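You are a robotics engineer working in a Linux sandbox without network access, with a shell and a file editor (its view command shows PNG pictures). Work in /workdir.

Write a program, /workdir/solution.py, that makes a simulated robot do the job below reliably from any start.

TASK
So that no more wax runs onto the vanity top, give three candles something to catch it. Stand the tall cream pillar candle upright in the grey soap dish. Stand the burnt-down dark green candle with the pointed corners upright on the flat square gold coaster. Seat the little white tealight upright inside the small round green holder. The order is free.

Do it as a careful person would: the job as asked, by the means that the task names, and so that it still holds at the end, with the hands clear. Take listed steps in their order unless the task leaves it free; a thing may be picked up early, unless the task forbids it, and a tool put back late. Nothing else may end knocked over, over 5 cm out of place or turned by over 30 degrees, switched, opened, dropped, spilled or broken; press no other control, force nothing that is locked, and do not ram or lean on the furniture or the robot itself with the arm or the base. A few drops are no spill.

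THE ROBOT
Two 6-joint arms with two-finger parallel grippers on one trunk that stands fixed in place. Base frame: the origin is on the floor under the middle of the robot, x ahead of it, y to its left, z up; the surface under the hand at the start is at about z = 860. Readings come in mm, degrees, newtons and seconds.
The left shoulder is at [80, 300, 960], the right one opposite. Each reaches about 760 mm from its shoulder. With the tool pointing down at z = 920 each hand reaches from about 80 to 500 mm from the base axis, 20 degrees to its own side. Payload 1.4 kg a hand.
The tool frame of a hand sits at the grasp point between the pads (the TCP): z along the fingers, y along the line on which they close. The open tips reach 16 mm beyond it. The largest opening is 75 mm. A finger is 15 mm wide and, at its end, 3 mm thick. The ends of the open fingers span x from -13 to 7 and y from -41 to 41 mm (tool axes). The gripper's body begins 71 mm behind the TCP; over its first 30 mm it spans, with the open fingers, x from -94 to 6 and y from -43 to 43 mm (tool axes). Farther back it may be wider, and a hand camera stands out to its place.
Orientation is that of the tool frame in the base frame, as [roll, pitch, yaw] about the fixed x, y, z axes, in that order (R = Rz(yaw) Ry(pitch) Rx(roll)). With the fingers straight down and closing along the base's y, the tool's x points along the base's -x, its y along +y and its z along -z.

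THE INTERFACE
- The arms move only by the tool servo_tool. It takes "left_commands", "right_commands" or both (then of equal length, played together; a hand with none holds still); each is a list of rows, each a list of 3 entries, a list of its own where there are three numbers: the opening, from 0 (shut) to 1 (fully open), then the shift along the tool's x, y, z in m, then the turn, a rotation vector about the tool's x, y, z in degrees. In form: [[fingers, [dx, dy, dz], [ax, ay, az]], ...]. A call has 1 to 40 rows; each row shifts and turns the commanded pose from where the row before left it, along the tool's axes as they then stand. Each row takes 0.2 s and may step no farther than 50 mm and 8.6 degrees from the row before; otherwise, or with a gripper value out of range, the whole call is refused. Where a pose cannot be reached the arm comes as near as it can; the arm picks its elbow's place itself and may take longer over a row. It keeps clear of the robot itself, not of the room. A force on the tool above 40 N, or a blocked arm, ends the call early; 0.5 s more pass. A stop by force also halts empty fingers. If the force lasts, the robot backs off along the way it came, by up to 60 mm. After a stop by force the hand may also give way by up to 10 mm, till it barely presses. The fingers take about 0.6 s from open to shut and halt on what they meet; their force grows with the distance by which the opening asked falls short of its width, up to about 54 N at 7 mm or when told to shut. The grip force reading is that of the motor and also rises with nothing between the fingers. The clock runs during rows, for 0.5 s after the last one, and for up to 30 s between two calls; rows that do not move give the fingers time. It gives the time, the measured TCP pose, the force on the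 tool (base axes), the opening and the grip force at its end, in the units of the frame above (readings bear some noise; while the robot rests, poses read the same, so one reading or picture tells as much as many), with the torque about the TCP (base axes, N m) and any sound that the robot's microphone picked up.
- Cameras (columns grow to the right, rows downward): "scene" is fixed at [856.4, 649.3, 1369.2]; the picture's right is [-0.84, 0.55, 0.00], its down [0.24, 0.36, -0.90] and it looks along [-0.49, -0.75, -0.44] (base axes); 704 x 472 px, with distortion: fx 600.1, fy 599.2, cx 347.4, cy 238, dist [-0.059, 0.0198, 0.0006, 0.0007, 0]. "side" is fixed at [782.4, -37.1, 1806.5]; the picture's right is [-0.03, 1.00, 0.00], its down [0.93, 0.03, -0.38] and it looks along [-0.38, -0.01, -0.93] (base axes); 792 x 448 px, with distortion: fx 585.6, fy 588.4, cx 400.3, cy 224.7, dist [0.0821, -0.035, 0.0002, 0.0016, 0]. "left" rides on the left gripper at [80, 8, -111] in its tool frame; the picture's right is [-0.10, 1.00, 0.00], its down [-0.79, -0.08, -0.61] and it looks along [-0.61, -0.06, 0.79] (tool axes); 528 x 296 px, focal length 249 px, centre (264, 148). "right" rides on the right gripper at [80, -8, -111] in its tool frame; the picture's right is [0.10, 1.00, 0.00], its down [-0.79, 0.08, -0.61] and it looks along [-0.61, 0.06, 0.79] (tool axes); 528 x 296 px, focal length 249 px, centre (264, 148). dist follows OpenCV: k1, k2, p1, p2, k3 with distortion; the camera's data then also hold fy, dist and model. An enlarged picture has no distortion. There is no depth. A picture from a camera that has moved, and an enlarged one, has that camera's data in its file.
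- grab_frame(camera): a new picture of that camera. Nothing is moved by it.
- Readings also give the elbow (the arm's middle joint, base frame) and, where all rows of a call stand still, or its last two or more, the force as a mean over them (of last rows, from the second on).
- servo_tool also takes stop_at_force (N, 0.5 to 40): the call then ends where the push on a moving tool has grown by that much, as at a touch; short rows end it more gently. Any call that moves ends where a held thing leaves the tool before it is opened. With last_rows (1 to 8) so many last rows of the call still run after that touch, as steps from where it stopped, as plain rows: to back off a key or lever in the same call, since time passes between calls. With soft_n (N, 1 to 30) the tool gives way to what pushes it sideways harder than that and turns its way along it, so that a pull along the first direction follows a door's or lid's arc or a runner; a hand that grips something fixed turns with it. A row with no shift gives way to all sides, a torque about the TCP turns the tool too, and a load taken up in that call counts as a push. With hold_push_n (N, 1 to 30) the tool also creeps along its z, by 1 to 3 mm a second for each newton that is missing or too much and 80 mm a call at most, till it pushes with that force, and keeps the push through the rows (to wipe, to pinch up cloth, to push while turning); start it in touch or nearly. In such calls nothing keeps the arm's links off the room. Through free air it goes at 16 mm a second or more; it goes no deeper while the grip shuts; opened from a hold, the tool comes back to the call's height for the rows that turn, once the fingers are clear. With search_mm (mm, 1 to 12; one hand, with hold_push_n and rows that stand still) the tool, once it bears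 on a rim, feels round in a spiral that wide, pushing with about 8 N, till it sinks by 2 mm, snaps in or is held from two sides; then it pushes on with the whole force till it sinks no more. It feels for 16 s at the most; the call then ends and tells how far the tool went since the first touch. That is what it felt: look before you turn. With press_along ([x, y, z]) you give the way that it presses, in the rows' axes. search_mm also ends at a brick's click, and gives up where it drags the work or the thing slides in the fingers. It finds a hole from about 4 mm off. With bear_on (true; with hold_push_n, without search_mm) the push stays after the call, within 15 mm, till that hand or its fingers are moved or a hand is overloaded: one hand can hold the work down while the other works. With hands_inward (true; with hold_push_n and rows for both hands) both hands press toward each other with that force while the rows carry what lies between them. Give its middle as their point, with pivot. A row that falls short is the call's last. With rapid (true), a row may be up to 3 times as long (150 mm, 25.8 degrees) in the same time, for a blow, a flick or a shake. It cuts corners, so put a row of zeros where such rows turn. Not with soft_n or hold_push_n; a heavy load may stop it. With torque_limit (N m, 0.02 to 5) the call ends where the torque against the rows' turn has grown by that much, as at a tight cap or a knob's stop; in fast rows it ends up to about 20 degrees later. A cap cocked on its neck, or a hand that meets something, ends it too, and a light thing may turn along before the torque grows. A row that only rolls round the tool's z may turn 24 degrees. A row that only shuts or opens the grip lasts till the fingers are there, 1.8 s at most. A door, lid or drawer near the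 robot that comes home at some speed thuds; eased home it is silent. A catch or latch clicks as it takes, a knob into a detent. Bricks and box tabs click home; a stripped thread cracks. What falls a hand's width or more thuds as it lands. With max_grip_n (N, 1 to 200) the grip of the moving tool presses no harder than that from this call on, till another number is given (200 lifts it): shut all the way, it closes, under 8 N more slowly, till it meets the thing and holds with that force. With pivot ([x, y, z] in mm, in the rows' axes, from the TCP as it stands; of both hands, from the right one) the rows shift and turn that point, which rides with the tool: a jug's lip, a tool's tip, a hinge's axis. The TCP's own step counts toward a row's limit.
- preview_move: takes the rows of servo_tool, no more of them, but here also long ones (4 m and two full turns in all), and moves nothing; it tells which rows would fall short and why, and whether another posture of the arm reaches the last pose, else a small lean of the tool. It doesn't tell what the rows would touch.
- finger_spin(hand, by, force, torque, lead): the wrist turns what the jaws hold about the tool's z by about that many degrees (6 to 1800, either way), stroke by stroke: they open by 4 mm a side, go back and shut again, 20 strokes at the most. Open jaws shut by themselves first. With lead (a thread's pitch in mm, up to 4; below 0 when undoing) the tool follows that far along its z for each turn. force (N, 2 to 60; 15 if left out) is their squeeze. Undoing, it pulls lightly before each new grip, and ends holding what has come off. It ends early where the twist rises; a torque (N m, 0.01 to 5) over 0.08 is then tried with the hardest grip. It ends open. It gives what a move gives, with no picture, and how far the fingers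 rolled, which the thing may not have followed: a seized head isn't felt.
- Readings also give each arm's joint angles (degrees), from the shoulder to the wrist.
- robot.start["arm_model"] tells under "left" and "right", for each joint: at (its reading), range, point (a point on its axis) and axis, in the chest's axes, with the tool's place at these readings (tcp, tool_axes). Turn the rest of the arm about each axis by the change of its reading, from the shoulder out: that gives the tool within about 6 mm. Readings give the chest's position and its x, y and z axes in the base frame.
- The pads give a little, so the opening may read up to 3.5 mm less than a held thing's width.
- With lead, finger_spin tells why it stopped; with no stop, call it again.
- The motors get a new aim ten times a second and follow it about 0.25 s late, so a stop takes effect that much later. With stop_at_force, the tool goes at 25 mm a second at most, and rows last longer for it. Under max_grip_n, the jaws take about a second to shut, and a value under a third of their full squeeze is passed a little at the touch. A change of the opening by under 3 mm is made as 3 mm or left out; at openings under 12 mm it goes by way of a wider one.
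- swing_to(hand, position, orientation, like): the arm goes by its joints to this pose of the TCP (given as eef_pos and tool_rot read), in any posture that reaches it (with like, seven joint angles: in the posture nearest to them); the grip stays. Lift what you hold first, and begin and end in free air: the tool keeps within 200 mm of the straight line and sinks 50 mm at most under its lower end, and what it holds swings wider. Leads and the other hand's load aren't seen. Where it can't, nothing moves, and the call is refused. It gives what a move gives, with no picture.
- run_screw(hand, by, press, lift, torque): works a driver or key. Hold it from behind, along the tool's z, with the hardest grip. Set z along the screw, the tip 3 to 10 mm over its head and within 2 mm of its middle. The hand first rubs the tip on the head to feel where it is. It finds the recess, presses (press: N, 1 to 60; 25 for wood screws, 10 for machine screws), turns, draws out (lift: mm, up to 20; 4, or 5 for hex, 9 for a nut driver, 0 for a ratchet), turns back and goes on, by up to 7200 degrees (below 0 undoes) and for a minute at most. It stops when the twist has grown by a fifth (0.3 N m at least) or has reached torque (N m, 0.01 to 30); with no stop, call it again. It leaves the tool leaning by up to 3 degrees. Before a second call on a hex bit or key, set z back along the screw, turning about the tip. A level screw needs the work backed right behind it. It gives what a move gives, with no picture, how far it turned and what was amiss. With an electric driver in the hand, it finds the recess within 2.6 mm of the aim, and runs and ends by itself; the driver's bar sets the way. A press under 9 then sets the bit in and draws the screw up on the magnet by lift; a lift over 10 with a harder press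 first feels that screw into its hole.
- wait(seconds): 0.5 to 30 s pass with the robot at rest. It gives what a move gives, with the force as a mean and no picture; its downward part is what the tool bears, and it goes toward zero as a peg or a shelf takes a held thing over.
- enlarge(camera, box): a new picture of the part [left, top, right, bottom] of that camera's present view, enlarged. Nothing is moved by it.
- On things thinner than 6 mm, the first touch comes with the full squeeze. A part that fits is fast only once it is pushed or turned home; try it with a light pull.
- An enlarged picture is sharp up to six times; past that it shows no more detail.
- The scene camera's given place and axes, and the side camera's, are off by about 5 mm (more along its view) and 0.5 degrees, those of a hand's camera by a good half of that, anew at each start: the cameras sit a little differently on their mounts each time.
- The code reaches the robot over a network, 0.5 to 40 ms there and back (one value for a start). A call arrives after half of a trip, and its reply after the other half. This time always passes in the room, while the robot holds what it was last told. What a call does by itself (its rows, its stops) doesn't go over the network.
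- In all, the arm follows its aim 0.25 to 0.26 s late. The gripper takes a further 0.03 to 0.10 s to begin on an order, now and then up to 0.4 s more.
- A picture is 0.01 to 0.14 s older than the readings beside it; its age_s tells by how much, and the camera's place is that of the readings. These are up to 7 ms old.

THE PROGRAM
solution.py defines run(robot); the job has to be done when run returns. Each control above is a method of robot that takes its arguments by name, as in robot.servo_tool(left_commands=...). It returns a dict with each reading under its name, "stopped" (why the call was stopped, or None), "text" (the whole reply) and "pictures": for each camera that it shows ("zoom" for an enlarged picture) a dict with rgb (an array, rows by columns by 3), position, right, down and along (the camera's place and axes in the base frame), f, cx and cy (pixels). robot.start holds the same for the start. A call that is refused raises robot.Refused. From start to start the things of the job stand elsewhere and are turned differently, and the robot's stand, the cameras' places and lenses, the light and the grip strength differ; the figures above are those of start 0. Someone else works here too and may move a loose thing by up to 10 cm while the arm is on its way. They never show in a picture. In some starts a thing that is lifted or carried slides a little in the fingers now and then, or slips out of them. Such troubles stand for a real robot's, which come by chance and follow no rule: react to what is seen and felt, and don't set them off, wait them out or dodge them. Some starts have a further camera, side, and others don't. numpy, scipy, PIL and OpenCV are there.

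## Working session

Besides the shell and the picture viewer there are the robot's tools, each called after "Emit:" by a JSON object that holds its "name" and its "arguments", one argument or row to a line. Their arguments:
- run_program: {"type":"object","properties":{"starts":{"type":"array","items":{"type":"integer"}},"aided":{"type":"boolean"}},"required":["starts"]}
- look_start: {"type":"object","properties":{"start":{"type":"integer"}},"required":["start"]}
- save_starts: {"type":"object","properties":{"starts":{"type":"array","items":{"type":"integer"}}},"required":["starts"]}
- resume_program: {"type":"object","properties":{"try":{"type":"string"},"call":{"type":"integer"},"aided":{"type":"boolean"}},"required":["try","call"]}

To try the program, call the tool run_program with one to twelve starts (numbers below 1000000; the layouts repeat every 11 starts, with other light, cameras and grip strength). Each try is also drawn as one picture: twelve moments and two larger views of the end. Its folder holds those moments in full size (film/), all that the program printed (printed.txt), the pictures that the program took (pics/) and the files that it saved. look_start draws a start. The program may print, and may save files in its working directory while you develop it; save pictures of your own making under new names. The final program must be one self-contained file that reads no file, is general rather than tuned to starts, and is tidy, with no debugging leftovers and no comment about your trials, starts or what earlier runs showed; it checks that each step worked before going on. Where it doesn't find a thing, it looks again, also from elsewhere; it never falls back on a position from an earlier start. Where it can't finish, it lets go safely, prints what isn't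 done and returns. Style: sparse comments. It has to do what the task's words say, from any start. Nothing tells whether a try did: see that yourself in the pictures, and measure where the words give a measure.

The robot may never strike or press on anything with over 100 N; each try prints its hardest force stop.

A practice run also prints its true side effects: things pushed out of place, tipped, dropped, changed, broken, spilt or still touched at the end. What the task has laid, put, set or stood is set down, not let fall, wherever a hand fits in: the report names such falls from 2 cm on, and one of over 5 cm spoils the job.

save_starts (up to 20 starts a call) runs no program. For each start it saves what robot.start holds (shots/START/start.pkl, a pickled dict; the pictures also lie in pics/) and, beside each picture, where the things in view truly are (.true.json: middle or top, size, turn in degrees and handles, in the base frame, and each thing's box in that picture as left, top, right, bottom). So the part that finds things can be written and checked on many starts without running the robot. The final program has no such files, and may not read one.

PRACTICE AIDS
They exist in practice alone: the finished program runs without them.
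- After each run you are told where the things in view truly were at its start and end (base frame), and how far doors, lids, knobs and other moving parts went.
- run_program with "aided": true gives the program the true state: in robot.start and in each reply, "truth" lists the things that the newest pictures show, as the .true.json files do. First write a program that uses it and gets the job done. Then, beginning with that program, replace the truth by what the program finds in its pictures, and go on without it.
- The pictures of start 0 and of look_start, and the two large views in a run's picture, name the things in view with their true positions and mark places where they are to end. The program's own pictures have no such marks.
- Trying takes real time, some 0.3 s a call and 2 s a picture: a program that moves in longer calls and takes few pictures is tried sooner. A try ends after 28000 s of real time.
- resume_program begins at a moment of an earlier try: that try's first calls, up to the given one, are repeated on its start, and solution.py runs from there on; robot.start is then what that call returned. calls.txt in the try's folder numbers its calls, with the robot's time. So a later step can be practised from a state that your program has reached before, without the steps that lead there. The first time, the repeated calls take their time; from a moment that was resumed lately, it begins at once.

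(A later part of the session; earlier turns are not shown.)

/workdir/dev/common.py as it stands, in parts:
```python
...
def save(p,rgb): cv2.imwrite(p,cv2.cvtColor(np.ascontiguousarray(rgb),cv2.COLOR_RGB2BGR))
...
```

```bash
cd /workdir; cat src/a_vision.py
```

```text
"""Stand three candles in their catchers.

Known shapes are fitted to outlines in the pictures. One Kalman filter holds the poses of the
things, the cameras and the hands, so that each look also corrects the arms' readings.
Lengths are in mm, angles in degrees; poses are 4 x 4 matrices.
"""
import itertools
from collections import namedtuple

import cv2
import numpy as np
from scipy.spatial import ConvexHull, KDTree

TABLE = 860.0
AREA = np.array([[240.0, -450.0], [790.0, 520.0]])
HANDS = ("left", "right")
HAND_SIGHT = 520
UP = np.array([0.0, 0.0, 1.0])
norm = np.linalg.norm


# ---------------------------------------------------------------- geometry

def rot(vector):
    return cv2.Rodrigues(np.radians(np.asarray(vector, float)))[0]


def turn_of(R):
    return np.degrees(cv2.Rodrigues(np.ascontiguousarray(R[:3, :3]))[0].ravel())


def frame(R, p):
    T = np.eye(4)
    T[:3, :3], T[:3, 3] = R, p
    return T


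def inverse(T):
    return frame(T[:3, :3].T, -T[:3, :3].T @ T[:3, 3])


def apply(T, points):
    return points @ T[:3, :3].T + T[:3, 3]


def nudge(T, step):
    """Turn a pose about its own origin by step[:3] and shift it by step[3:], in its parent's axes."""
    return frame(rot(step[:3]) @ T[:3, :3], T[:3, 3] + step[3:])


def step_between(A, B):
    return np.r_[turn_of(B[:3, :3] @ A[:3, :3].T), B[:3, 3] - A[:3, 3]]


def shifted(T, shift):
    return frame(T[:3, :3], T[:3, 3] + shift)


def lean_of(T):
    return np.degrees(np.arccos(np.clip(T[2, 2], -1, 1)))


def heading(vector):
    return np.degrees(np.arctan2(vector[1], vector[0]))


def wrap(angle, period=360):
    return (angle + period / 2) % period - period / 2


def tool_pose(reply, hand):
    roll, pitch, yaw = reply[hand + "_tool_rot"]
    return frame(rot([0, 0, yaw]) @ rot([0, pitch, 0]) @ rot([roll, 0, 0]), reply[hand + "_eef_pos"])


def camera_pose(picture):
    u, _, vt = np.linalg.svd(np.array([picture[k] for k in ("right", "down", "along")], float).T)
    return frame(u @ vt, picture["position"])


# ---------------------------------------------------------------- shapes

def ring(a, b, corner, z, n=12):
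    """Points round a level rectangle of half sides a and b with rounded corners."""
    arcs = []
    for k, (sx, sy) in enumerate([(1, 1), (-1, 1), (-1, -1), (1, -1)]):
        t = np.radians(90 * k + np.linspace(0, 90, n + 1))
        arcs.append(np.c_[sx * (a - corner) + corner * np.cos(t),
                          sy * (b - corner) + corner * np.sin(t), np.full(n + 1, z)])
    return np.vstack(arcs)


def circle(radius, z, n=12):
    return ring(radius, radius, radius, z, n)


def box(xs, ys, zs):
    return np.array(list(itertools.product(xs, ys, zs)), float)


def wall(*rings):
    """Convex pieces of the hollow body that lies between these rings."""
    loops = np.stack(rings, 1)
    return [np.vstack(pair) for pair in zip(loops, np.roll(loops, -1, 0)) if norm(pair[0] - pair[1]) > 1]


def burnt_candle():
    """A square body with wax run down one face and a pointed horn at each corner."""
    parts = [np.vstack([ring(29.2, 29, 6, 0.6, 3), ring(29.4, 29.1, 6, 12, 3), ring(27.3, 27.6, 1.8, 24.2, 3)]),
             np.vstack([box((-9.3, 13.9), (-31.7,), (0.6, 12.5)), box((-9.3, 13.9), (-27,), (0.6, 22.5))])]
    for sides, foot, waist, radius, tip, height in (((1, 1), (12, 18.1), (20.7, 18.7), 6.6, (20.3, 18.2), 46.2),
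                                                    ((-1, 1), (16.7, 13), (19.3, 19.9), 6.5, (18.5, 18.2), 53.7),
                                                    ((-1, -1), (22.6, 19.1), (19.6, 18.1), 8, (19, 18.4), 62.9),
                                                    ((1, -1), (10.8, 13.1), (20.3, 19.9), 3.9, (21.5, 20), 40.1)):
        half = np.array(foot) / 2
        parts.append(np.vstack([ring(*half, 2, 23.7, 2) + [*(27.7 - half), 0],
                                circle(radius, (23.7 + height) / 2, 2) + [*waist, 0],
                                circle(2.2, height - 2, 2) + [*tip, 0],
                                circle(0.8, height, 2) + [*tip, 0]]) * [*sides, 1])
    return [part + [0, 1.3, 0] for part in parts]


class Shape:
    """Convex parts whose outlines show in a picture, merged or one on another, and solids that hide things.

    colour gives the log-odds that a pixel is this thing's, as a quadratic in the picture's tones.
    period is the turn after which it looks the same (0: round); slack is the model's error.
    """

    def __init__(self, parts, colour, period=0, slack=0.3, solids=None, merged=True):
        self.parts, self.colour, self.period, self.slack, self.merged = parts, colour, period, slack, merged
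        self.solids = parts if solids is None else solids
        self.planes = [ConvexHull(s).equations for s in self.solids]
        self.own_planes = [ConvexHull(p).equations for p in parts] if len(parts) > 1 else []
        self.points = np.vstack(self.solids)
        self.radius = norm(self.points[:, :2], axis=1).max()
        self.height = self.points[:, 2].max()
        seen = np.vstack(parts)
        self.middle = (seen.min(0) + seen.max(0)) / 2

    def squeezed(self, axis, share):
        squeeze = np.eye(3) - share * np.outer(axis, axis)
        return Shape([p @ squeeze for p in self.parts], self.colour, self.period, self.slack,
                     [s @ squeeze for s in self.solids])


def fingers(gap):
    tip = np.vstack([box((-5.7, 6.7), (0, 2.7), (15.7,)), box((-25.4, 6.7), (0, 7.4), (-11.4,))])
    root = np.vstack([tip[4:], box((-80, 6.4), (6, 26), (-55,))])
    parts = [(p + [0, gap / 2, 0]) * [1, side, 1] for side in (1, -1) for p in (tip, root)]
    body = box((-94, 12), (-70, 70), (-55, -101))
    return Shape(parts, (-7.7, -9.5, -0.8, 9.9, -5.5, -0.6, -0.8, -5.2, -0.8, -3.4), solids=parts + [body])


SHAPES = {
    "pillar candle": Shape(
        [np.vstack([circle(33.2, 0), circle(34.1, 1), circle(34.1, 114.1), circle(33, 115.3)])],
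        (-7.3, 0.9, -12.3, 11.4, -0.6, 1.4, 1.7, -5.1, 5.5, -3.6),
        solids=[np.vstack([circle(34, 0, 4), circle(34, 115.5, 4)])]),
    "soap dish": Shape(
        [np.vstack([ring(62.2, 44.6, 25, 23.4), ring(62, 44.4, 25, 23)]),
         np.vstack([ring(53.9, 36.5, 24.5, 2.6), ring(59.3, 40.8, 25, 14)])],
        (-8.4, -9.9, 2.1, 11.5, -4.3, 0.1, 3.7, -8.6, 1.3, -2.7), period=180, slack=0.5, merged=False,
        solids=wall(ring(53, 35, 22.7, 0, 2), ring(62.3, 44.8, 25, 23.5, 2), ring(59, 41.5, 22, 23.5, 2))),
    "green candle": Shape(
        burnt_candle(),
        (-5.2, -20.6, 2.1, 11.0, -11.4, 2.4, 10.7, -0.5, -1.2, -4.2), period=360, slack=0.7),
    "coaster": Shape(
        [box((-32, 32), (-32, 32), (2,))],
        (-5.2, 17.2, 0.8, -0.4, 0.0, 1.2, 0.7, -11.0, 3.4, -3.5), period=90,
        solids=[box((-32, 32), (-32, 32), (0, 2))]),
    "tealight": Shape(
        [circle(19, 16)],
        (-10.8, -1.0, -0.3, 10.4, 0.7, 2.4, 1.8, -6.0, 0.6, -2.3),
        solids=[np.vstack([circle(19, 0, 4), circle(19, 16, 4)])]),
    "holder": Shape(
        [np.vstack([circle(28.5, 1.4), circle(29, 2.4), circle(30, 26)])],
        (-8.2, -2.8, 13.4, 7.2, -4.7, -2.7, 5.6, -5.4, 0.9, -3.3), slack=0.4,
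        solids=wall(circle(29, 0, 3), circle(29.9, 26, 3), circle(22.3, 26, 3), circle(22, 0, 3))),
}


def ray_hits(eye, points, planes, limit):
    """Whether the rays from eye enter a convex solid before limit times their way to the points."""
    start = planes[:, :3] @ eye + planes[:, 3]
    rate = (points - eye) @ planes[:, :3].T
    t = -start / np.where(abs(rate) < 1e-9, 1e-9, rate)
    enter = np.where(rate < 0, t, 0).max(1)
    return enter < np.minimum(np.where(rate >= 0, t, np.inf).min(1), limit)


# ---------------------------------------------------------------- pictures

def sample(image, pixels):
    grid = (pixels.reshape(-1, pixels.shape[-2], 2) - 0.5).astype(np.float32)
    values = cv2.remap(image, grid, None, cv2.INTER_LINEAR, borderMode=cv2.BORDER_REPLICATE)
    return values.reshape(pixels.shape[:-1] + image.shape[2:])


class View:
    """One picture with its lens. Points are given in the camera's axes."""

    def __init__(self, camera, picture):
        self.camera = camera
        self.focal = np.array([picture["f"], picture.get("fy", picture["f"])], float)
        self.centre = np.array([picture["cx"], picture["cy"]], float)
        self.distortion = picture.get("dist", (0, 0, 0, 0, 0))
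        rgb = np.asarray(picture["rgb"], np.float32)
        self.size = np.array(rgb.shape[1::-1])
        self.rgb = cv2.GaussianBlur(rgb, (0, 0), 0.8)
        red, green, blue = np.moveaxis(np.log(self.rgb + 8), 2, 0)
        tones = np.dstack([green, green - red, blue - (red + green) / 2])
        olive = (tones[..., 2] < -0.33) & (abs(tones[..., 1]) < 0.25) & (green < 5.2)
        # Tones are brightness, greenness and blueness against the top's; clipped white has no cast.
        self.tones = tones - (np.median(tones[olive], 0) if olive.mean() > 0.03 else (4.8, -0.02, -0.48))
        self.tones[self.rgb.min(2) > 240] = 0.7, 0.02, 0.46

    def pixels(self, points):
        x, y = np.moveaxis(np.clip(points[..., :2] / np.maximum(points[..., 2:], 1), -3, 3), -1, 0)
        k1, k2, p1, p2, _ = self.distortion
        r2 = x * x + y * y
        k = 1 + k1 * np.minimum(r2, 1) + k2 * np.minimum(r2, 1) ** 2
        bent = np.stack([x * k + 2 * p1 * x * y + p2 * (r2 + 2 * x * x),
                         y * k + 2 * p2 * x * y + p1 * (r2 + 2 * y * y)], -1)
        return bent * self.focal + self.centre

    def shows(self, pixels, margin=3):
        return ((pixels > margin) & (pixels < self.size - margin)).all(-1)

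    def likeness(self, shape):
        terms = itertools.combinations_with_replacement([1, *np.moveaxis(self.tones * (1, 10, 5), 2, 0)], 2)
        odds = sum(weight * a * b for weight, (a, b) in zip(shape.colour, terms))
        return (0.5 + 0.5 * np.tanh(odds / 2)).astype(np.float32)

    def bare(self, points):
        """Which points have nothing but the top itself round them in the picture."""
        plain = (abs(self.tones + (0.1, 0, 0)) < (0.7, 0.1, 0.17)).all(2).astype(np.float32)
        pixels = self.pixels(points)
        return self.shows(pixels) & (points[:, 2] > 0) & (sample(cv2.blur(plain, (7, 7)), pixels) > 0.85)

    def outline(self, shape, pose, count):
        """Points on the shape's outline, in its own axes, and their outward normals in the picture."""
        eye = inverse(pose)[:3, 3]
        points, normals = [], []
        for index, part in enumerate(shape.parts):
            flat = self.pixels(apply(pose, part))
            order = cv2.convexHull(flat.astype(np.float32), returnPoints=False)[:, 0]
            corners = part[order]
            sides = np.roll(flat[order], -1, 0) - flat[order]
            lengths = norm(sides, axis=1) + 1e-9
            ends = np.cumsum(lengths)
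            if index == 0:
                spacing = ends[-1] / count
            along = np.arange(spacing / 2, ends[-1], spacing)
            k = np.searchsorted(ends, along)
            share = 1 - (ends[k] - along) / lengths[k]
            on = corners[k] + share[:, None] * (np.roll(corners, -1, 0)[k] - corners[k])
            out = sides[k, ::-1] * [1, -1] / lengths[k, None]
            beside = on + np.c_[out, np.zeros(len(k))] @ pose[:3, :3] * 0.3
            free = np.ones(len(k), bool)
            for other, planes in enumerate(shape.own_planes):
                if other != index:
                    free &= ~ray_hits(eye, beside, planes, np.inf if shape.merged else 1)
            points.append(on[free])
            normals.append(out[free])
        return np.vstack(points), np.vstack(normals)

    def edges(self, like, pixels, normals, reach, scale):
        """The most likely edge along each normal: its offset in pixels, and how clear it is (0 to 1)."""
        offsets = np.linspace(-reach, reach, 2 * int(max(12, 1.5 * reach)) + 1)
        n = normals[:, None]
        line = pixels[:, None] + offsets[:, None] * n
        half, side = max(0.7, 0.25 * scale), max(2.0, 0.8 * scale)
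        inner, outer = sample(self.rgb, line - half * n), sample(self.rgb, line + half * n)
        jump = norm(inner - outer, axis=-1)
        contrast = jump / ((inner + outer).mean(-1) / 2 + 40)
        fits = (0.1 + sample(like, line - side * n)) * (1.15 - sample(like, line + side * n))
        peak = np.zeros_like(jump, bool)
        peak[:, 1:-1] = (jump[:, 1:-1] > jump[:, :-2]) & (jump[:, 1:-1] >= jump[:, 2:])
        score = peak * np.sqrt(np.minimum(contrast, 0.5)) * fits * np.exp(-0.5 * (offsets / reach) ** 2)
        rows, k = np.arange(len(line)), score.argmax(1).clip(1, len(offsets) - 2)
        a, b, c = jump[rows, k - 1], jump[rows, k], jump[rows, k + 1]
        fine = np.clip((c - a) / (2 * np.maximum(2 * b - a - c, 1e-6)), -0.5, 0.5)
        clear = peak[rows, k] * np.clip(contrast[rows, k] / 0.06 - 0.5, 0, 1) * np.minimum(1, 7 * fits[rows, k])
        return offsets[k] + fine * (offsets[1] - offsets[0]), clear


# ---------------------------------------------------------------- estimation

# Spreads of a pose: turn about x, y, z, then shift along them.
STANDING = np.array([0.15, 0.15, 20, 25, 25, 0.25])
MOVED = np.array([0, 0, 90, 80, 80, 0])
SET_DOWN = np.array([4, 4, 6, 10, 10, 3])
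GRIPPED = np.array([1.5, 1.5, 2, 1.5, 1, 1.5])
SLID = np.array([3, 10, 3, 10, 1.5, 10])
ASTRAY = np.array([1.5, 1.5, 1.5, 8, 8, 8])
YIELD = np.array([0.25, 0.25, 0.25, 0.6, 0.6, 0.6])
BLUR = np.array([0.3, 0.3, 0.4, 0.3, 0.3, 0.3])
NONE = np.zeros(6)

Match = namedtuple("Match", "names step points normals targets weights scale quality cover colour")


class Belief:
    """Poses with one joint covariance. A hand's pose is the error of its reading, in the tool's axes."""

    def __init__(self, names):
        self.slot = {name: 6 * k + np.arange(6) for k, name in enumerate(names)}
        self.cov = np.zeros((6 * len(names),) * 2)
        self.pose, self.parent, self.reading, self.slopes, self.mount = {}, {}, {}, {}, {}
        self.shapes = dict(SHAPES)

    def put(self, name, pose, spread, parent=None):
        self.cov[self.slot[name], :] = self.cov[:, self.slot[name]] = 0
        self.pose[name], self.parent[name] = pose, parent
        self.loosen(name, spread)

    def loosen(self, name, spread):
        self.cov[self.slot[name], self.slot[name]] += np.square(spread)

    def read(self, hand, pose, slopes):
        """Take in a hand's reading; slopes tell how errors of its six joints displace the tool there."""
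        step = step_between(self.reading.get(hand, pose), pose)
        change, joints = slopes - self.slopes.get(hand, 0), hand + " joints"
        spread = np.eye(len(self.cov))
        spread[np.ix_(self.slot[hand], self.slot[joints])] = change
        self.cov = spread @ self.cov @ spread.T
        self.pose[hand] = nudge(self.pose[hand], change @ step_between(np.eye(4), self.pose[joints]))
        self.loosen(hand, np.sqrt(norm(step[:3]) / 30 + norm(step[3:]) / 200) * np.repeat([0.5, 2.0], 3))
        self.reading[hand], self.slopes[hand] = pose, slopes

    def world(self, name, steps=None):
        pose = self.pose[name]
        if steps and name in steps:
            step = steps[name].copy()
            if name in SHAPES and not SHAPES[name].period:
                step[:3] -= pose[:3, 2] * (step[:3] @ pose[:3, 2])
            pose = nudge(pose, step)
        if name in self.reading:
            return self.reading[name] @ pose
        return self.world(self.parent[name], steps) @ pose if self.parent[name] else pose

    def eye(self, camera, steps=None):
        return self.world(camera, steps) @ self.mount.get(camera, np.eye(4))

    def seen_from(self, camera, names, step=NONE):
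        """The pose of names[0] in the camera's axes, once the names are nudged by step."""
        steps = dict(zip(names, step.reshape(-1, 6)))
        return inverse(self.eye(camera, steps)) @ self.world(names[0], steps)

    def prior(self, names, loose, spread):
        """The covariance of these poses as one picture shows them, with one of them loosened."""
        index = np.concatenate([self.slot[name] for name in names])
        more = [np.square(spread) * (name == loose) + np.square(BLUR) * (name == names[0]) for name in names]
        return self.cov[np.ix_(index, index)] + np.diag(np.concatenate(more))

    def hidden(self, name, camera, points):
        """Which points, in the camera's axes, lie behind another thing or a hand."""
        eye = self.eye(camera)
        out = np.zeros(len(points), bool)
        for other, shape in self.shapes.items():
            if other != name and other in self.pose:
                local = inverse(self.world(other)) @ eye
                ends = apply(local, points)
                limit = 1 - 2 / norm(points, axis=1)
                for planes in shape.planes:
                    out |= ray_hits(local[:3, 3], ends, planes, limit)
        return out

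    def solve(self, view, match, prior, step, rounds, softness=None):
        """Gauss-Newton steps on matched edges; gives the step, its covariance and the cost."""
        def offsets(s):
            pose = self.seen_from(view.camera, match.names, s)
            return ((view.pixels(apply(pose, match.points)) - match.targets) * match.normals).sum(1)

        slack = self.shapes[match.names[0]].slack * match.scale
        sigma = np.hypot(0.6 * slack, 0.3)
        # The last unknown is the outline's common offset, by which blur and model errors swell it.
        stiffness = np.linalg.inv(np.pad(prior, (0, 1)) + np.diag(np.r_[0 * step, (0.5 * sigma) ** 2]))
        x = np.r_[step, 0]
        for _ in range(rounds):
            now = offsets(x[:-1])
            slope = np.array([(offsets(x[:-1] + e) - now) / 1e-3 for e in np.eye(len(step)) * 1e-3]
                             + [np.ones(len(now))]).T
            now = now + x[-1]
            weights = match.weights / sigma ** 2 / (1 + (now / (softness or 1.5 * sigma)) ** 2)
            cov = np.linalg.inv(stiffness + slope.T @ (slope * weights[:, None]))
            x = x - cov @ (stiffness @ x + slope.T @ (weights * now))
        cost = x @ stiffness @ x + match.weights @ ((offsets(x[:-1]) + x[-1]) / sigma).clip(-6, 6) ** 2
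        return x[:-1], cov[:-1, :-1], cost

    def match(self, name, view, like, start, freedom):
        """Draw the shape's outline onto the edges, beginning at the step start."""
        shape = self.shapes[name]
        names = list(dict.fromkeys(filter(None, (name, self.parent[name], view.camera))))
        prior = self.prior(names, name, freedom)
        step = np.pad(start, (0, len(prior) - len(start)))
        for reach in (6, 4.2, 3, 1.8, 1.2, 0.9, None):
            pose = self.seen_from(view.camera, names, step)
            if apply(pose, np.vstack(shape.parts))[:, 2].min() < 20:
                return None
            scale = view.focal[0] / apply(pose, shape.middle)[2]
            tolerance = np.hypot(1.3 * shape.slack * scale, 0.6)
            span = max(reach * scale, 2 * tolerance) if reach else 4 * tolerance
            points, normals = view.outline(shape, pose, 80)
            total = len(points)
            pixels = view.pixels(apply(pose, points))
            visible = view.shows(pixels) & ~self.hidden(name, view.camera, apply(pose, points))
            if name not in SHAPES:
                visible &= points[:, 2] > -45
            if visible.sum() < 0.25 * total:
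                return None
            points, normals, pixels = points[visible], normals[visible], pixels[visible]
            offsets, clear = view.edges(like, pixels, normals, span, scale)
            colour = sample(like, pixels - max(2.5, 2.5 * scale) * normals).mean()
            good = clear * (abs(offsets) < tolerance)
            match = Match(names, step, points, normals, pixels + offsets[:, None] * normals,
                          (clear if reach else clear * (abs(offsets) < 2 * tolerance)) * 14 / total,
                          scale, good.mean(), len(points) / total, colour)
            if reach:
                step = self.solve(view, match, prior, step, 2, 0.3 * span)[0]
        return match

    def explain(self, view, match):
        """What to loosen so that a match fits: nothing, a hand's pose, or the thing's."""
        name = match.names[0]
        options = [(0, None, NONE), (25, name, SLID if self.parent[name] else MOVED)]
        options += [(10, hand, ASTRAY) for hand in HANDS if hand in match.names]
        costs = [odds + self.solve(view, match, self.prior(match.names, loose, spread), match.step, 5, 1e3)[2]
                 for odds, loose, spread in options]
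        return options[np.argmin(costs)][1:]

    def absorb(self, view, match, loose=None, spread=NONE):
        prior = self.prior(match.names, loose, spread)
        step = self.solve(view, match, prior, match.step, 5, 1e3)[0]
        step, cov, _ = self.solve(view, match, prior, step, 2)
        if loose:
            self.loosen(loose, spread)
        gain = self.cov[:, np.concatenate([self.slot[name] for name in match.names])] @ np.linalg.inv(prior)
        self.cov = self.cov - gain @ (prior - cov) @ gain.T
        self.cov = (self.cov + self.cov.T) / 2
        change = gain @ step
        self.pose = {name: nudge(pose, change[self.slot[name]]) for name, pose in self.pose.items()}

    def covered(self, name, view):
        """A mask of the pixels that the hands and what they hold take up."""
        mask = np.zeros(view.size[::-1], np.float32)
        for other, shape in self.shapes.items():
            if other != name and self.parent.get(other):
                pose = inverse(self.eye(view.camera)) @ self.world(other)
                for solid in shape.solids:
                    if apply(pose, solid)[:, 2].min() > 0:
                        hull = cv2.convexHull(view.pixels(apply(pose, solid)).astype(np.float32))
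                        cv2.fillConvexPoly(mask, hull.astype(np.int32), 1)
        return mask

    def scan(self, name, view, like, area, rotations, height, count):
        """The poses over an area of the top at which the shape's outline best parts its colour from others."""
        shape, to_camera = self.shapes[name], inverse(self.eye(view.camera))
        free = 1 - self.covered(name, view)

        def best_near(centre, R, pitch):
            spots = box(np.arange(-6, 7) * pitch, np.arange(-6, 7) * pitch, (0,)) + centre
            middles = apply(to_camera, spots + R @ shape.middle)
            keep = view.shows(view.pixels(middles), -20) & (middles[:, 2] > shape.radius + 40)
            keep &= ((spots[:, :2] >= area[0]) & (spots[:, :2] <= area[1])).all(1)
            if not keep.any():
                return -1, None
            spots, gap = spots[keep], max(2.0, 0.8 * pitch * view.focal[0] / middles[keep, 2].mean())
            points, normals = view.outline(shape, to_camera @ frame(R, spots.mean(0)), 32)
            pixels = view.pixels(apply(to_camera, spots[:, None] + points @ R.T))
            inner, outer = pixels - gap * normals, pixels + gap * normals
            weights = view.shows(pixels) * sample(free, inner) * sample(free, outer)
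            core = sample(like, 0.6 * pixels + 0.4 * pixels.mean(1, keepdims=True))
            gains = 0.7 * sample(like, inner) + 0.3 * core - sample(like, outer)
            scores = (weights * gains).sum(1) / np.maximum(weights.sum(1), 0.6 * len(points))
            return scores.max(), frame(R, spots[scores.argmax()])

        def distinct(found, most):
            poses = []
            for score, pose in sorted(found, key=lambda f: -f[0]):
                if score > 0.1 and len(poses) < most and all(
                        norm(s[3:]) > 15 or norm(s[:3]) > 40 for s in (step_between(pose, p) for p in poses)):
                    poses.append(pose)
            return poses

        pitch = 3 + shape.radius / 12
        tiles = itertools.product(*(np.arange(a + 6 * pitch, b + 6 * pitch, 13 * pitch) for a, b in area.T))
        rough = distinct([best_near((x, y, height), rotations[0], pitch) for x, y in tiles], count)
        return distinct([best_near(pose[:3, 3], R, 0.45 * pitch) for pose in rough for R in rotations], count)
```

```bash
cd /workdir; sed -n 245,290p runs/029_start209/calls.txt | cut -c1-170; ls runs/029_start209/pics | grep png | awk 'NR>150' | tr '\n' ' '; cat dev/mk.sh; cat src/z_dbg.py; cat dev/z_test.py; ls dev
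```

```text
245 322.6 s enlarge
246 324.9 s servo_tool
247 324.9 s enlarge
248 327.1 s servo_tool
249 327.1 s enlarge
250 329.1 s servo_tool
251 329.2 s enlarge
252 331.2 s servo_tool
253 331.2 s enlarge
254 333.2 s servo_tool
255 333.2 s enlarge
256 335.2 s servo_tool
257 336.5 s servo_tool
258 338.0 s servo_tool
259 340.2 s servo_tool
260 341.9 s servo_tool
261 343.5 s servo_tool
262 345.0 s servo_tool
263 345.0 s enlarge
264 347.4 s servo_tool
265 350.7 s servo_tool
266 350.8 s enlarge
267 351.2 s enlarge
268 351.8 s enlarge
269 354.9 s enlarge
270 356.3 s grab_frame
271 357.0 s enlarge
272 357.2 s enlarge
273 357.5 s grab_frame
274 358.3 s enlarge
275 358.5 s grab_frame
276 359.0 s enlarge
277 359.8 s grab_frame
278 362.3 s servo_tool
279 362.4 s enlarge
280 365.6 s enlarge
281 366.4 s grab_frame
282 366.9 s enlarge
283 367.5 s enlarge
284 368.3 s grab_frame
285 369.1 s enlarge
286 369.4 s enlarge
287 369.6 s grab_frame
288 372.5 s servo_tool
289 374.7 s servo_tool
290 374.7 s enlarge
309_side.png 310_zoom.png 311_left.png 312_zoom.png 313_right.png 315_zoom.png 316_zoom.png 317_left.png 318_zoom.png 319_zoom.png 320_scene.png 321_zoom.png 322_zoom.png 323_side.png 326_zoom.png 327_zoom.png 328_zoom.png 329_right.png 330_zoom.png 331_zoom.png 332_scene.png 333_zoom.png 334_zoom.png 335_side.png 338_zoom.png 339_zoom.png 340_zoom.png 341_left.png 342_scene.png 343_zoom.png 344_zoom.png 345_side.png 346_zoom.png 347_zoom.png 350_zoom.png 351_zoom.png 352_zoom.png 353_right.png 354_scene.png 355_zoom.png 356_zoom.png 357_side.png 360_zoom.png 361_zoom.png 362_zoom.png 363_left.png 364_zoom.png 365_scene.png 366_zoom.png 367_zoom.png 368_side.png 369_zoom.png 372_zoom.png 373_zoom.png 374_zoom.png 375_right.png 376_zoom.png 377_scene.png 378_zoom.png 379_zoom.png 380_side.png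 381_zoom.png 384_zoom.png 385_zoom.png 386_left.png 387_zoom.png 388_scene.png 389_zoom.png 390_zoom.png 391_side.png 394_zoom.png 395_zoom.png 396_right.png 397_zoom.png 398_scene.png 399_zoom.png 400_zoom.png 401_side.png cd /workdir/src
if [ "$1" = final ]; then cat a_vision.py b_robot.py > ../solution.py; else cat a_vision.py b_robot.py z_dbg.py > ../solution.py; fi
python -m py_compile ../solution.py && wc -l ../solution.py


# ======== development only
import pickle, time, traceback
np.set_printoptions(precision=1, suppress=True, linewidth=200)
TN={'pillar candle':'pillar candle','soap dish':'soap dish','green candle':'burnt-down candle','coaster':'candle coaster','tealight':'tealight','holder':'tealight holder'}
DBG={'log':[],'obs':[],'tiles':[],'truth':{},'out':open('trace.txt','w'),'n':0,'clock':0}
NOSIDE=lambda s:int(round(abs(s['pictures']['scene']['position'][0])*10))%2==0
def dprint(*a): print(*a,file=DBG['out'],flush=True)
def overlay(rgb,px,m,tol,text='',size=200):
    c=(px.max(0)+px.min(0))/2;r=(px.max(0)-px.min(0)).max()*.66+3;k=size/2/r
    A=np.array([[k,0,size/2-c[0]*k+(k-1)/2],[0,k,size/2-c[1]*k+(k-1)/2]])
    im=cv2.warpAffine(np.ascontiguousarray(rgb),A,(size,size),flags=cv2.INTER_LINEAR)
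    if m is not None:
      res=((m.targets-px)*m.normals).sum(1)
      for u,t,w,e in zip(px,m.targets,m.weights,res):
        f=lambda p:tuple(np.round(((p-c)*k+size/2-.5)*16).astype(int))
        g=abs(e)<tol and w>.5*m.weights.max()
        cv2.circle(im,f(u),14,(0,255,255) if g else (255,0,0),-1,cv2.LINE_AA,4)
    for i,l in enumerate(text.split('\n')):
        cv2.putText(im,l,(3,12+13*i),0,.4,(0,0,0),3);cv2.putText(im,l,(3,12+13*i),0,.4,(255,255,255),1)
    return im
class Rec:
    def __init__(s,robot):
        s.r=robot;s.start=robot.start
        if NOSIDE(robot.start): s.start={**s.start,'pictures':{c:p for c,p in s.start['pictures'].items() if c!='side'}};print('side camera dropped')
        s.Refused=robot.Refused;DBG['log'].append(('start',{},robot.start));s.tr(robot.start)
    def tr(s,r):
        for t in r.get('truth') or []:
            if 'centre' in t: DBG['truth'][t['name']]=t
        DBG['clock']=r.get('clock',DBG['clock'])
    def __getattr__(s,k):
        def f(**kw):
            r=getattr(s.r,k)(**kw);DBG['log'].append((k,kw,{**r,'pictures':{c:{a:b for a,b in p.items() if a!='rgb'} for c,p in r.get('pictures',{}).items()}}));DBG['n']+=1;s.tr(r)
            if k=='servo_tool' and (r['stopped'] or 'short' in r['text'] or 'reach' in r['text'] or 'sound' in r['text']):
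                dprint('   TEXT',[l for l in r['text'].split('\n') if not l.startswith(('left_','right_','chest','clock'))])
            return r
        return f
def _wrap(cls,name,after=None,before=None):
    old=getattr(cls,name)
    def new(self,*a,**k):
        if before: before(self,*a,**k)
        r=old(self,*a,**k)
        if after: after(self,r,*a,**k)
        return r
    setattr(cls,name,new)
def _tile(b,name,view,m,text):
    sh=b.shapes[name]
    if m is None:
        px=view.pixels(apply(inverse(b.eye(view.camera))@b.world(name),sh.points)).clip(-200,900);tol=0
    else:
        px=view.pixels(apply(b.seen_from(view.camera,m.names,m.step),m.points));tol=np.hypot(1.3*sh.slack*m.scale,.6)
    DBG['tiles'].append(overlay(view.rgb.clip(0,255).astype(np.uint8),px,m,tol,'t%d c%d %s\n%s'%(len(DBG['tiles']),DBG['n'],view.camera,text)))
def _bm(self,m,name,view,*a):
    DBG['m']=m;DBG['moved']=None;DBG['was']=self.belief.world(name)
    _tile(self.belief,name,view,m,name[:6]+(' q%.2f c%.2f'%(m.quality,m.cover) if m else ' none'))
_wrap(Eyes,'best_match',_bm)
def _ex(self,r,view,m): DBG['moved']=r[0] and ('HANDOFF' if r[0] in HANDS else 'MOVED')
_wrap(Belief,'explain',_ex)
def _ab(self,r,view,m,*a):
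    if m.names[0] not in SHAPES:
        dprint('   fingers',m.names[0],'q%.2f'%m.quality,step_between(np.eye(4),self.pose[m.names[0]]))
_wrap(Belief,'absorb',_ab,lambda self,view,m,*a:m.names[0] in SHAPES or _tile(self,m.names[0],view,m,'q%.2f'%m.quality))
def _snap(self,name,view,*a):
    b=self.belief;DBG['snap']=dict(n=DBG['n'],name=name,cam=view.camera,args=a,t=len(DBG['tiles']),cov=b.cov.copy(),slot=b.slot,pose=dict(b.pose),parent=dict(b.parent),reading=dict(b.reading),mount=dict(b.mount),
      shapes={k:(s.parts,s.colour,s.period,s.slack,s.solids) for k,s in b.shapes.items() if s is not SHAPES.get(k)},truth=dict(DBG['truth']))
def _loc(self,ok,name,view,*a):
    if not ok or DBG['m'].quality<.75 or DBG['moved']: DBG.setdefault('snaps',[]).append({**DBG['snap'],'ok':ok,'q':DBG['m'] and DBG['m'].quality})
    m=DBG['m'];b=self.belief;W=b.world(name);t=DBG['truth'].get(TN[name]);e=''
    if t and 'foot_top_z' in t:
        mid=apply(W,np.array([0,0,t['size'][2]/2]));e='err %s tilt %s'%(mid-t['centre'],t['tilt'])
    if ok: DBG['obs'].append(dict(n=DBG['n'],name=name,cam=view.camera,rel=b.seen_from(view.camera,[name],np.zeros(6)),W=W,held=b.parent[name],q=m.quality,cover=m.cover,truth=t,good=apply(np.eye(4),m.points)))
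    dprint('   t%d c%d see %-6s %-5s'%(len(DBG['tiles'])-1,DBG['n'],name[:6],view.camera),'q%.2f c%.2f k%.1f'%(m.quality,m.cover,m.colour) if m else 'none','ok' if ok else 'FAIL',DBG['moved'] or '',W[:3,3],'yaw%.0f lean%.1f'%(heading(W[:3,0]),lean_of(W)),'d%.1f'%norm(W[:3,3]-DBG['was'][:3,3]),e,
           ('H %s'%step_between(np.eye(4),b.pose[view.camera])) if view.camera in HANDS and ok else '')
_wrap(Eyes,'locate',_loc,_snap)
def _send(self,r,rows,*a,**k):
    rep=DBG['log'][-1][2];rd=self.belief.reading[self.hand]
    dprint('  c%d %.0fs mv %s n%d at'%(DBG['n'],DBG['clock'],self.hand[0],len(rows)),self.pose()[:3,3],'miss',step_between(DBG.get('goal',self.pose()),self.pose()),'sag',self.sag[1:4],'gap',self.gap,rep[self.hand+'_finger_force'],'F',rep[self.hand+'_contact_force'])
_wrap(Arm,'send',_send)
_wrap(Arm,'move',None,lambda self,pose,pace:DBG.update(goal=pose))
for _n in [k for k in ('prepare','survey','attempt','approach','grip','lift','carry','line_up','lower','let_go','withdraw','park','stand_up','set_aside') if hasattr(Worker,k)]:
    _wrap(Worker,_n,None,lambda self,*a,_n=_n,**k:dprint('#',_n,*[getattr(x,'candle',getattr(x,'hand',x[:3,3] if isinstance(x,np.ndarray) else x)) for x in a]))
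_wrap(Worker,'plan',lambda self,r,job:dprint('# plan',*[getattr(x,'hand',x) for x in r]))
_wrap(Worker,'is_done',lambda self,r,job:dprint('# done?',job.candle,r,*((self.offset(job),'lean %.1f'%lean_of(self.belief.world(job.candle))) if job.candle in self.belief.pose and job.catcher in self.belief.pose else ())))
_wrap(Worker,'prepare',None,lambda self:DBG.update(w=self))
_wrap(Eyes,'search',lambda self,r,name,view,e:dprint('   search',name,view.camera,r))
_wrap(Eyes,'clutter',lambda self,r:np.save('clutter.npy',r))
_ti=Trouble.__init__
def _tinit(self,*a): _ti(self,*a);dprint('# TROUBLE',*a)
Trouble.__init__=_tinit
_run=run
def run(robot):
    t0=time.process_time()
    try: _run(Rec(robot))
    except Exception: traceback.print_exc();dprint(traceback.format_exc())
    print('calls',DBG['n'],'pics',sum(l[0] in('grab_frame','enlarge') for l in DBG['log']),'clock',DBG['clock'],'cpu %.0f'%(time.process_time()-t0))
    DBG['log'][0]=('start',{},{**robot.start,'pictures':{c:{a:b for a,b in p.items() if a!='rgb'} for c,p in robot.start['pictures'].items()}});pickle.dump(DBG['log'],open('log.pkl','wb'))
    if 'w' in DBG:
        for h in HANDS: dprint('joints',h,step_between(np.eye(4),DBG['w'].belief.pose[h+' joints']))
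    pickle.dump(DBG['obs'],open('obs.pkl','wb'));pickle.dump(DBG.get('snaps',[]),open('snaps.pkl','wb'))
    pickle.dump([cv2.imencode('.jpg',t,[1,92])[1] for t in DBG['tiles']],open('tiles.pkl','wb'))


# ======== forced-slide test (development only)
del JOBS[1:]
_left = {'n': 2}
def _force(self, arm, job, closely=True):
    if not closely and arm.load:
        _left['n'] -= 1
        if _left['n'] == 0:
            dprint('# FORCED SLIDE')
            sag = arm.sag
            arm.follow(shifted(arm.pose(), UP * (TABLE + 2 - self.place_of(job.candle)[2])), 5, 14)
            arm.bear(0); arm.move(arm.pose(), 4)
            arm.set_gap(75)
            h = 98 + int(abs(DBG['log'][0][2]['pictures']['scene']['position'][1]) * 10) % 12
            goal = shifted(arm.pose(), UP * (TABLE + h - arm.pose()[2, 3]))
            arm.follow(goal, 5, 14); arm.settle(goal, 2, 2)
            arm.set_gap(0, max_grip_n=job.force)
            arm.sag = sag
            dprint('# SLID', h)
_wrap(Worker, 'watch', None, _force)
base.py
camfit.pkl
clut.py
col.py
common.py
ed.py
ends029.png
exp_ctl.py
exp_play.py
fit0.py
free.py
hstat.py
kin.py
lab.pkl
lab.py
lab2.py
lab3.py
lag.py
lag2.py
lag3.py
mc.py
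mk.sh
moves.py
obsv.py
ov.py
play.py
post.py
refit.py
replay.py
rg.py
rh.py
rim.py
sf1.py
sf2.py
sf3.py
sf4.py
shapefit.py
snap.py
srch.py
still.py
t1.py
t2.py
t3.py
t4.py
t5.py
tiles.py
tr.py
vis0.py
z_test.py
zc.py
```

```bash
cd /workdir; python - <<'EOF'
import glob,os
from PIL import Image, ImageDraw
fs=[f for f in sorted(glob.glob('/workdir/runs/029_start209/pics/*.png')) if 249<=int(os.path.basename(f)[:3])<=290]
print([os.path.basename(f) for f in fs])
W,H=480,280
S=Image.new('RGB',(W*4,H*5))
for i,f in enumerate(fs[:20]):
    im=Image.open(f).convert('RGB').resize((W,H)); ImageDraw.Draw(im).text((4,4),os.path.basename(f),fill=(255,0,0))
    S.paste(im,((i%4)*W,(i//4)*H))
S.save('/workdir/dev/v209.png')
EOF
```

```text
['249_zoom.png', '250_zoom.png', '251_zoom.png', '252_zoom.png', '255_zoom.png', '256_zoom.png', '257_zoom.png', '259_zoom.png', '261_zoom.png', '265_zoom.png', '269_zoom.png', '271_zoom.png', '274_zoom.png', '275_zoom.png', '276_zoom.png', '277_zoom.png', '279_zoom.png', '282_zoom.png', '284_zoom.png', '286_zoom.png', '288_zoom.png', '290_zoom.png']
```

View /workdir/dev/v209.png

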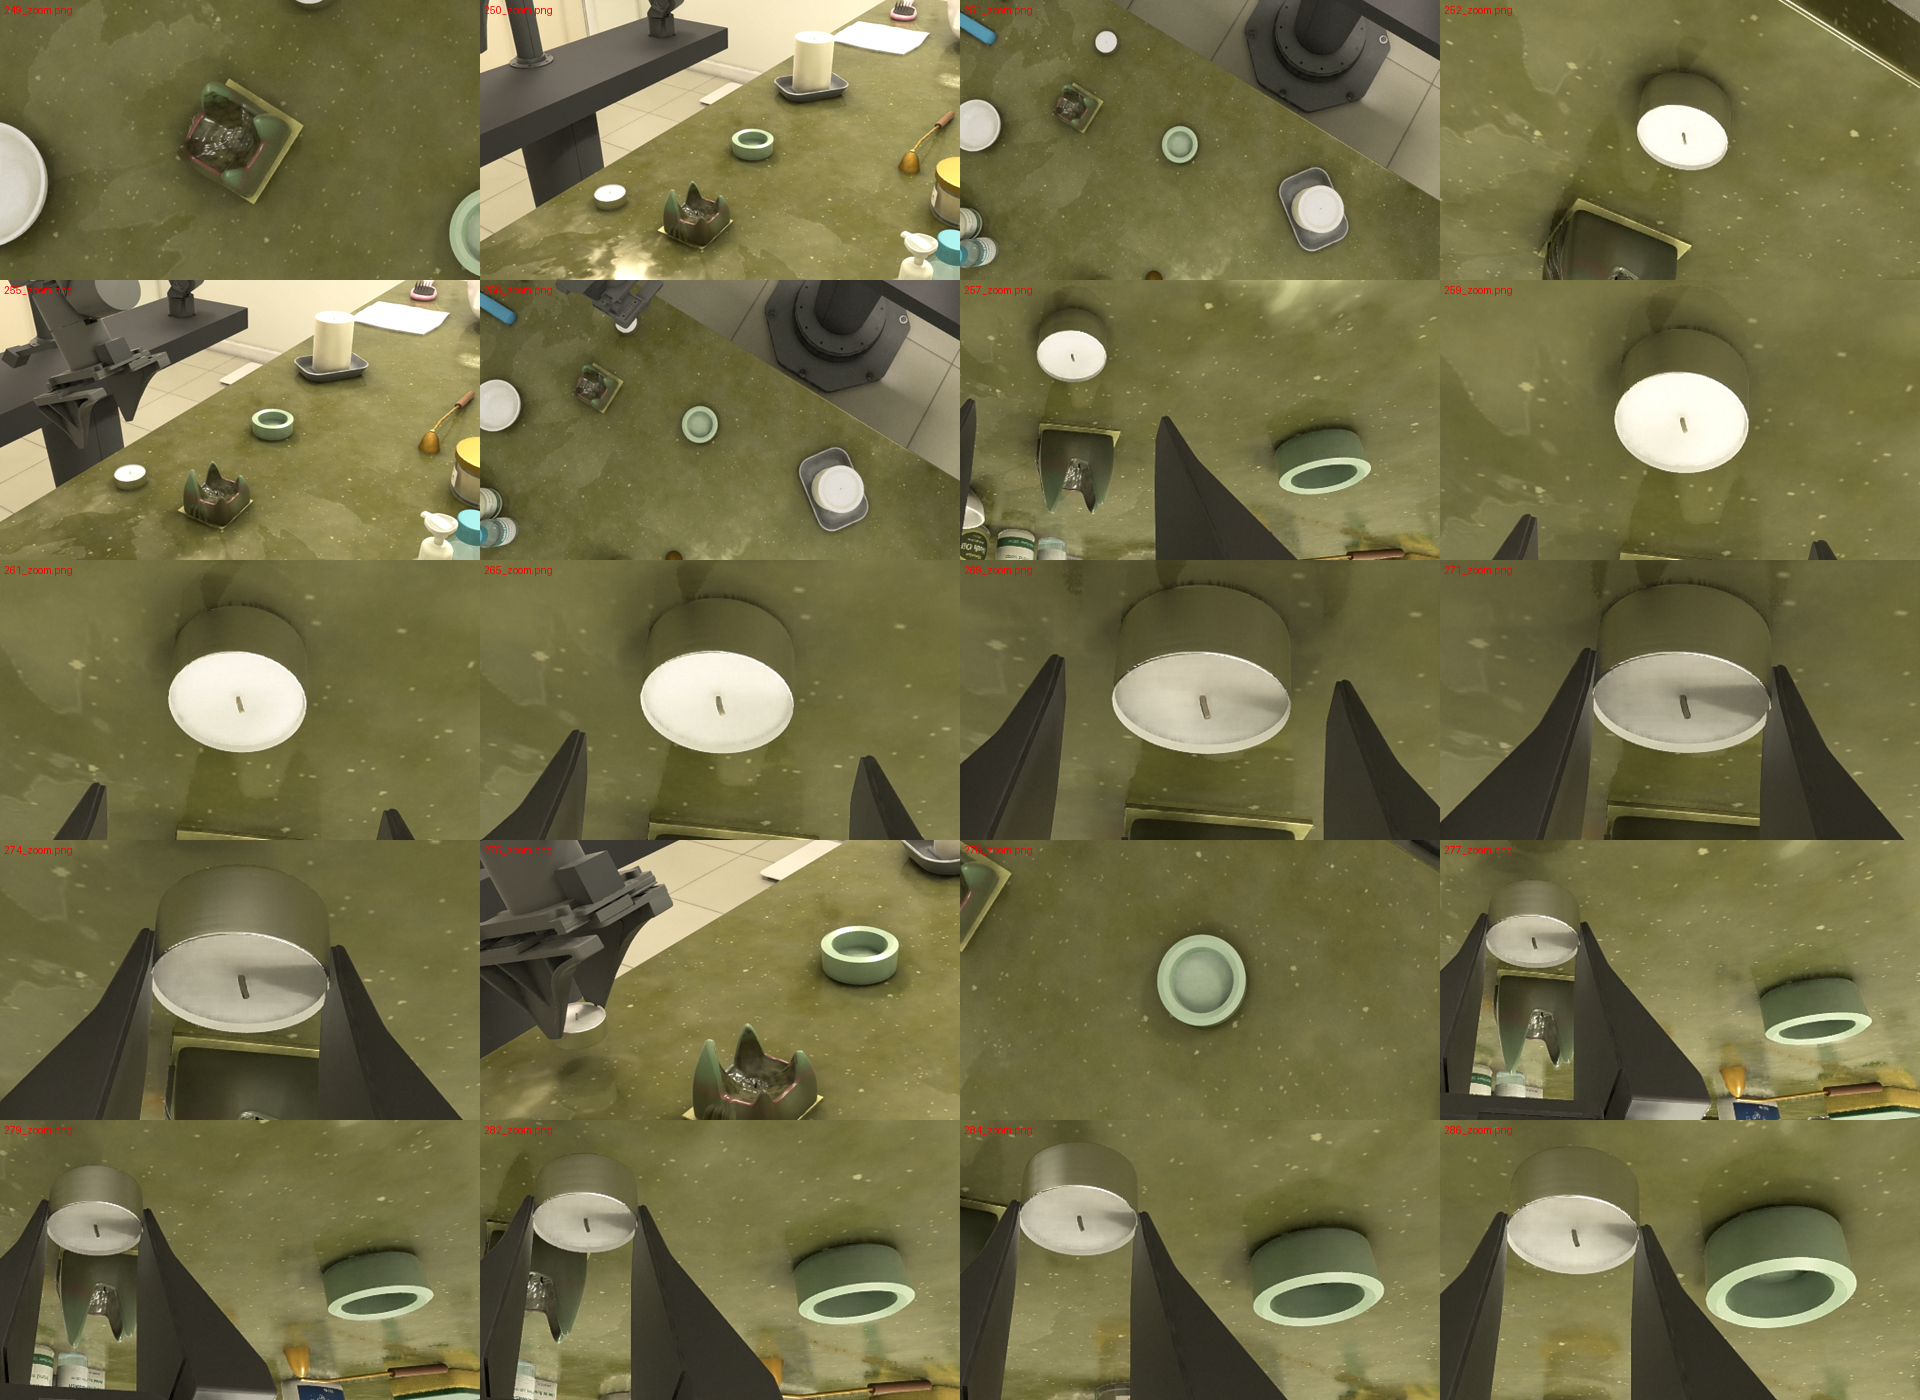

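```bash
cd /workdir; python - <<'EOF'
import glob,os
from PIL import Image, ImageDraw
fs=[f for f in sorted(glob.glob('/workdir/runs/029_start209/pics/*.png')) if 288<=int(os.path.basename(f)[:3])<=332]
print([os.path.basename(f) for f in fs])
W,H=480,280
S=Image.new('RGB',(W*4,H*5))
for i,f in enumerate(fs[:20]):
    im=Image.open(f).convert('RGB').resize((W,H)); ImageDraw.Draw(im).text((4,4),os.path.basename(f),fill=(255,0,0))
    S.paste(im,((i%4)*W,(i//4)*H))
S.save('/workdir/dev/v209.png')
EOF
```

```text
['288_zoom.png', '290_zoom.png', '299_zoom.png', '302_zoom.png', '303_zoom.png', '304_zoom.png', '305_zoom.png', '306_scene.png', '307_zoom.png', '308_zoom.png', '309_side.png', '310_zoom.png', '311_left.png', '312_zoom.png', '313_right.png', '315_zoom.png', '316_zoom.png', '317_left.png', '318_zoom.png', '319_zoom.png', '320_scene.png', '321_zoom.png', '322_zoom.png', '323_side.png', '326_zoom.png', '327_zoom.png', '328_zoom.png', '329_right.png', '330_zoom.png', '331_zoom.png', '332_scene.png']
```

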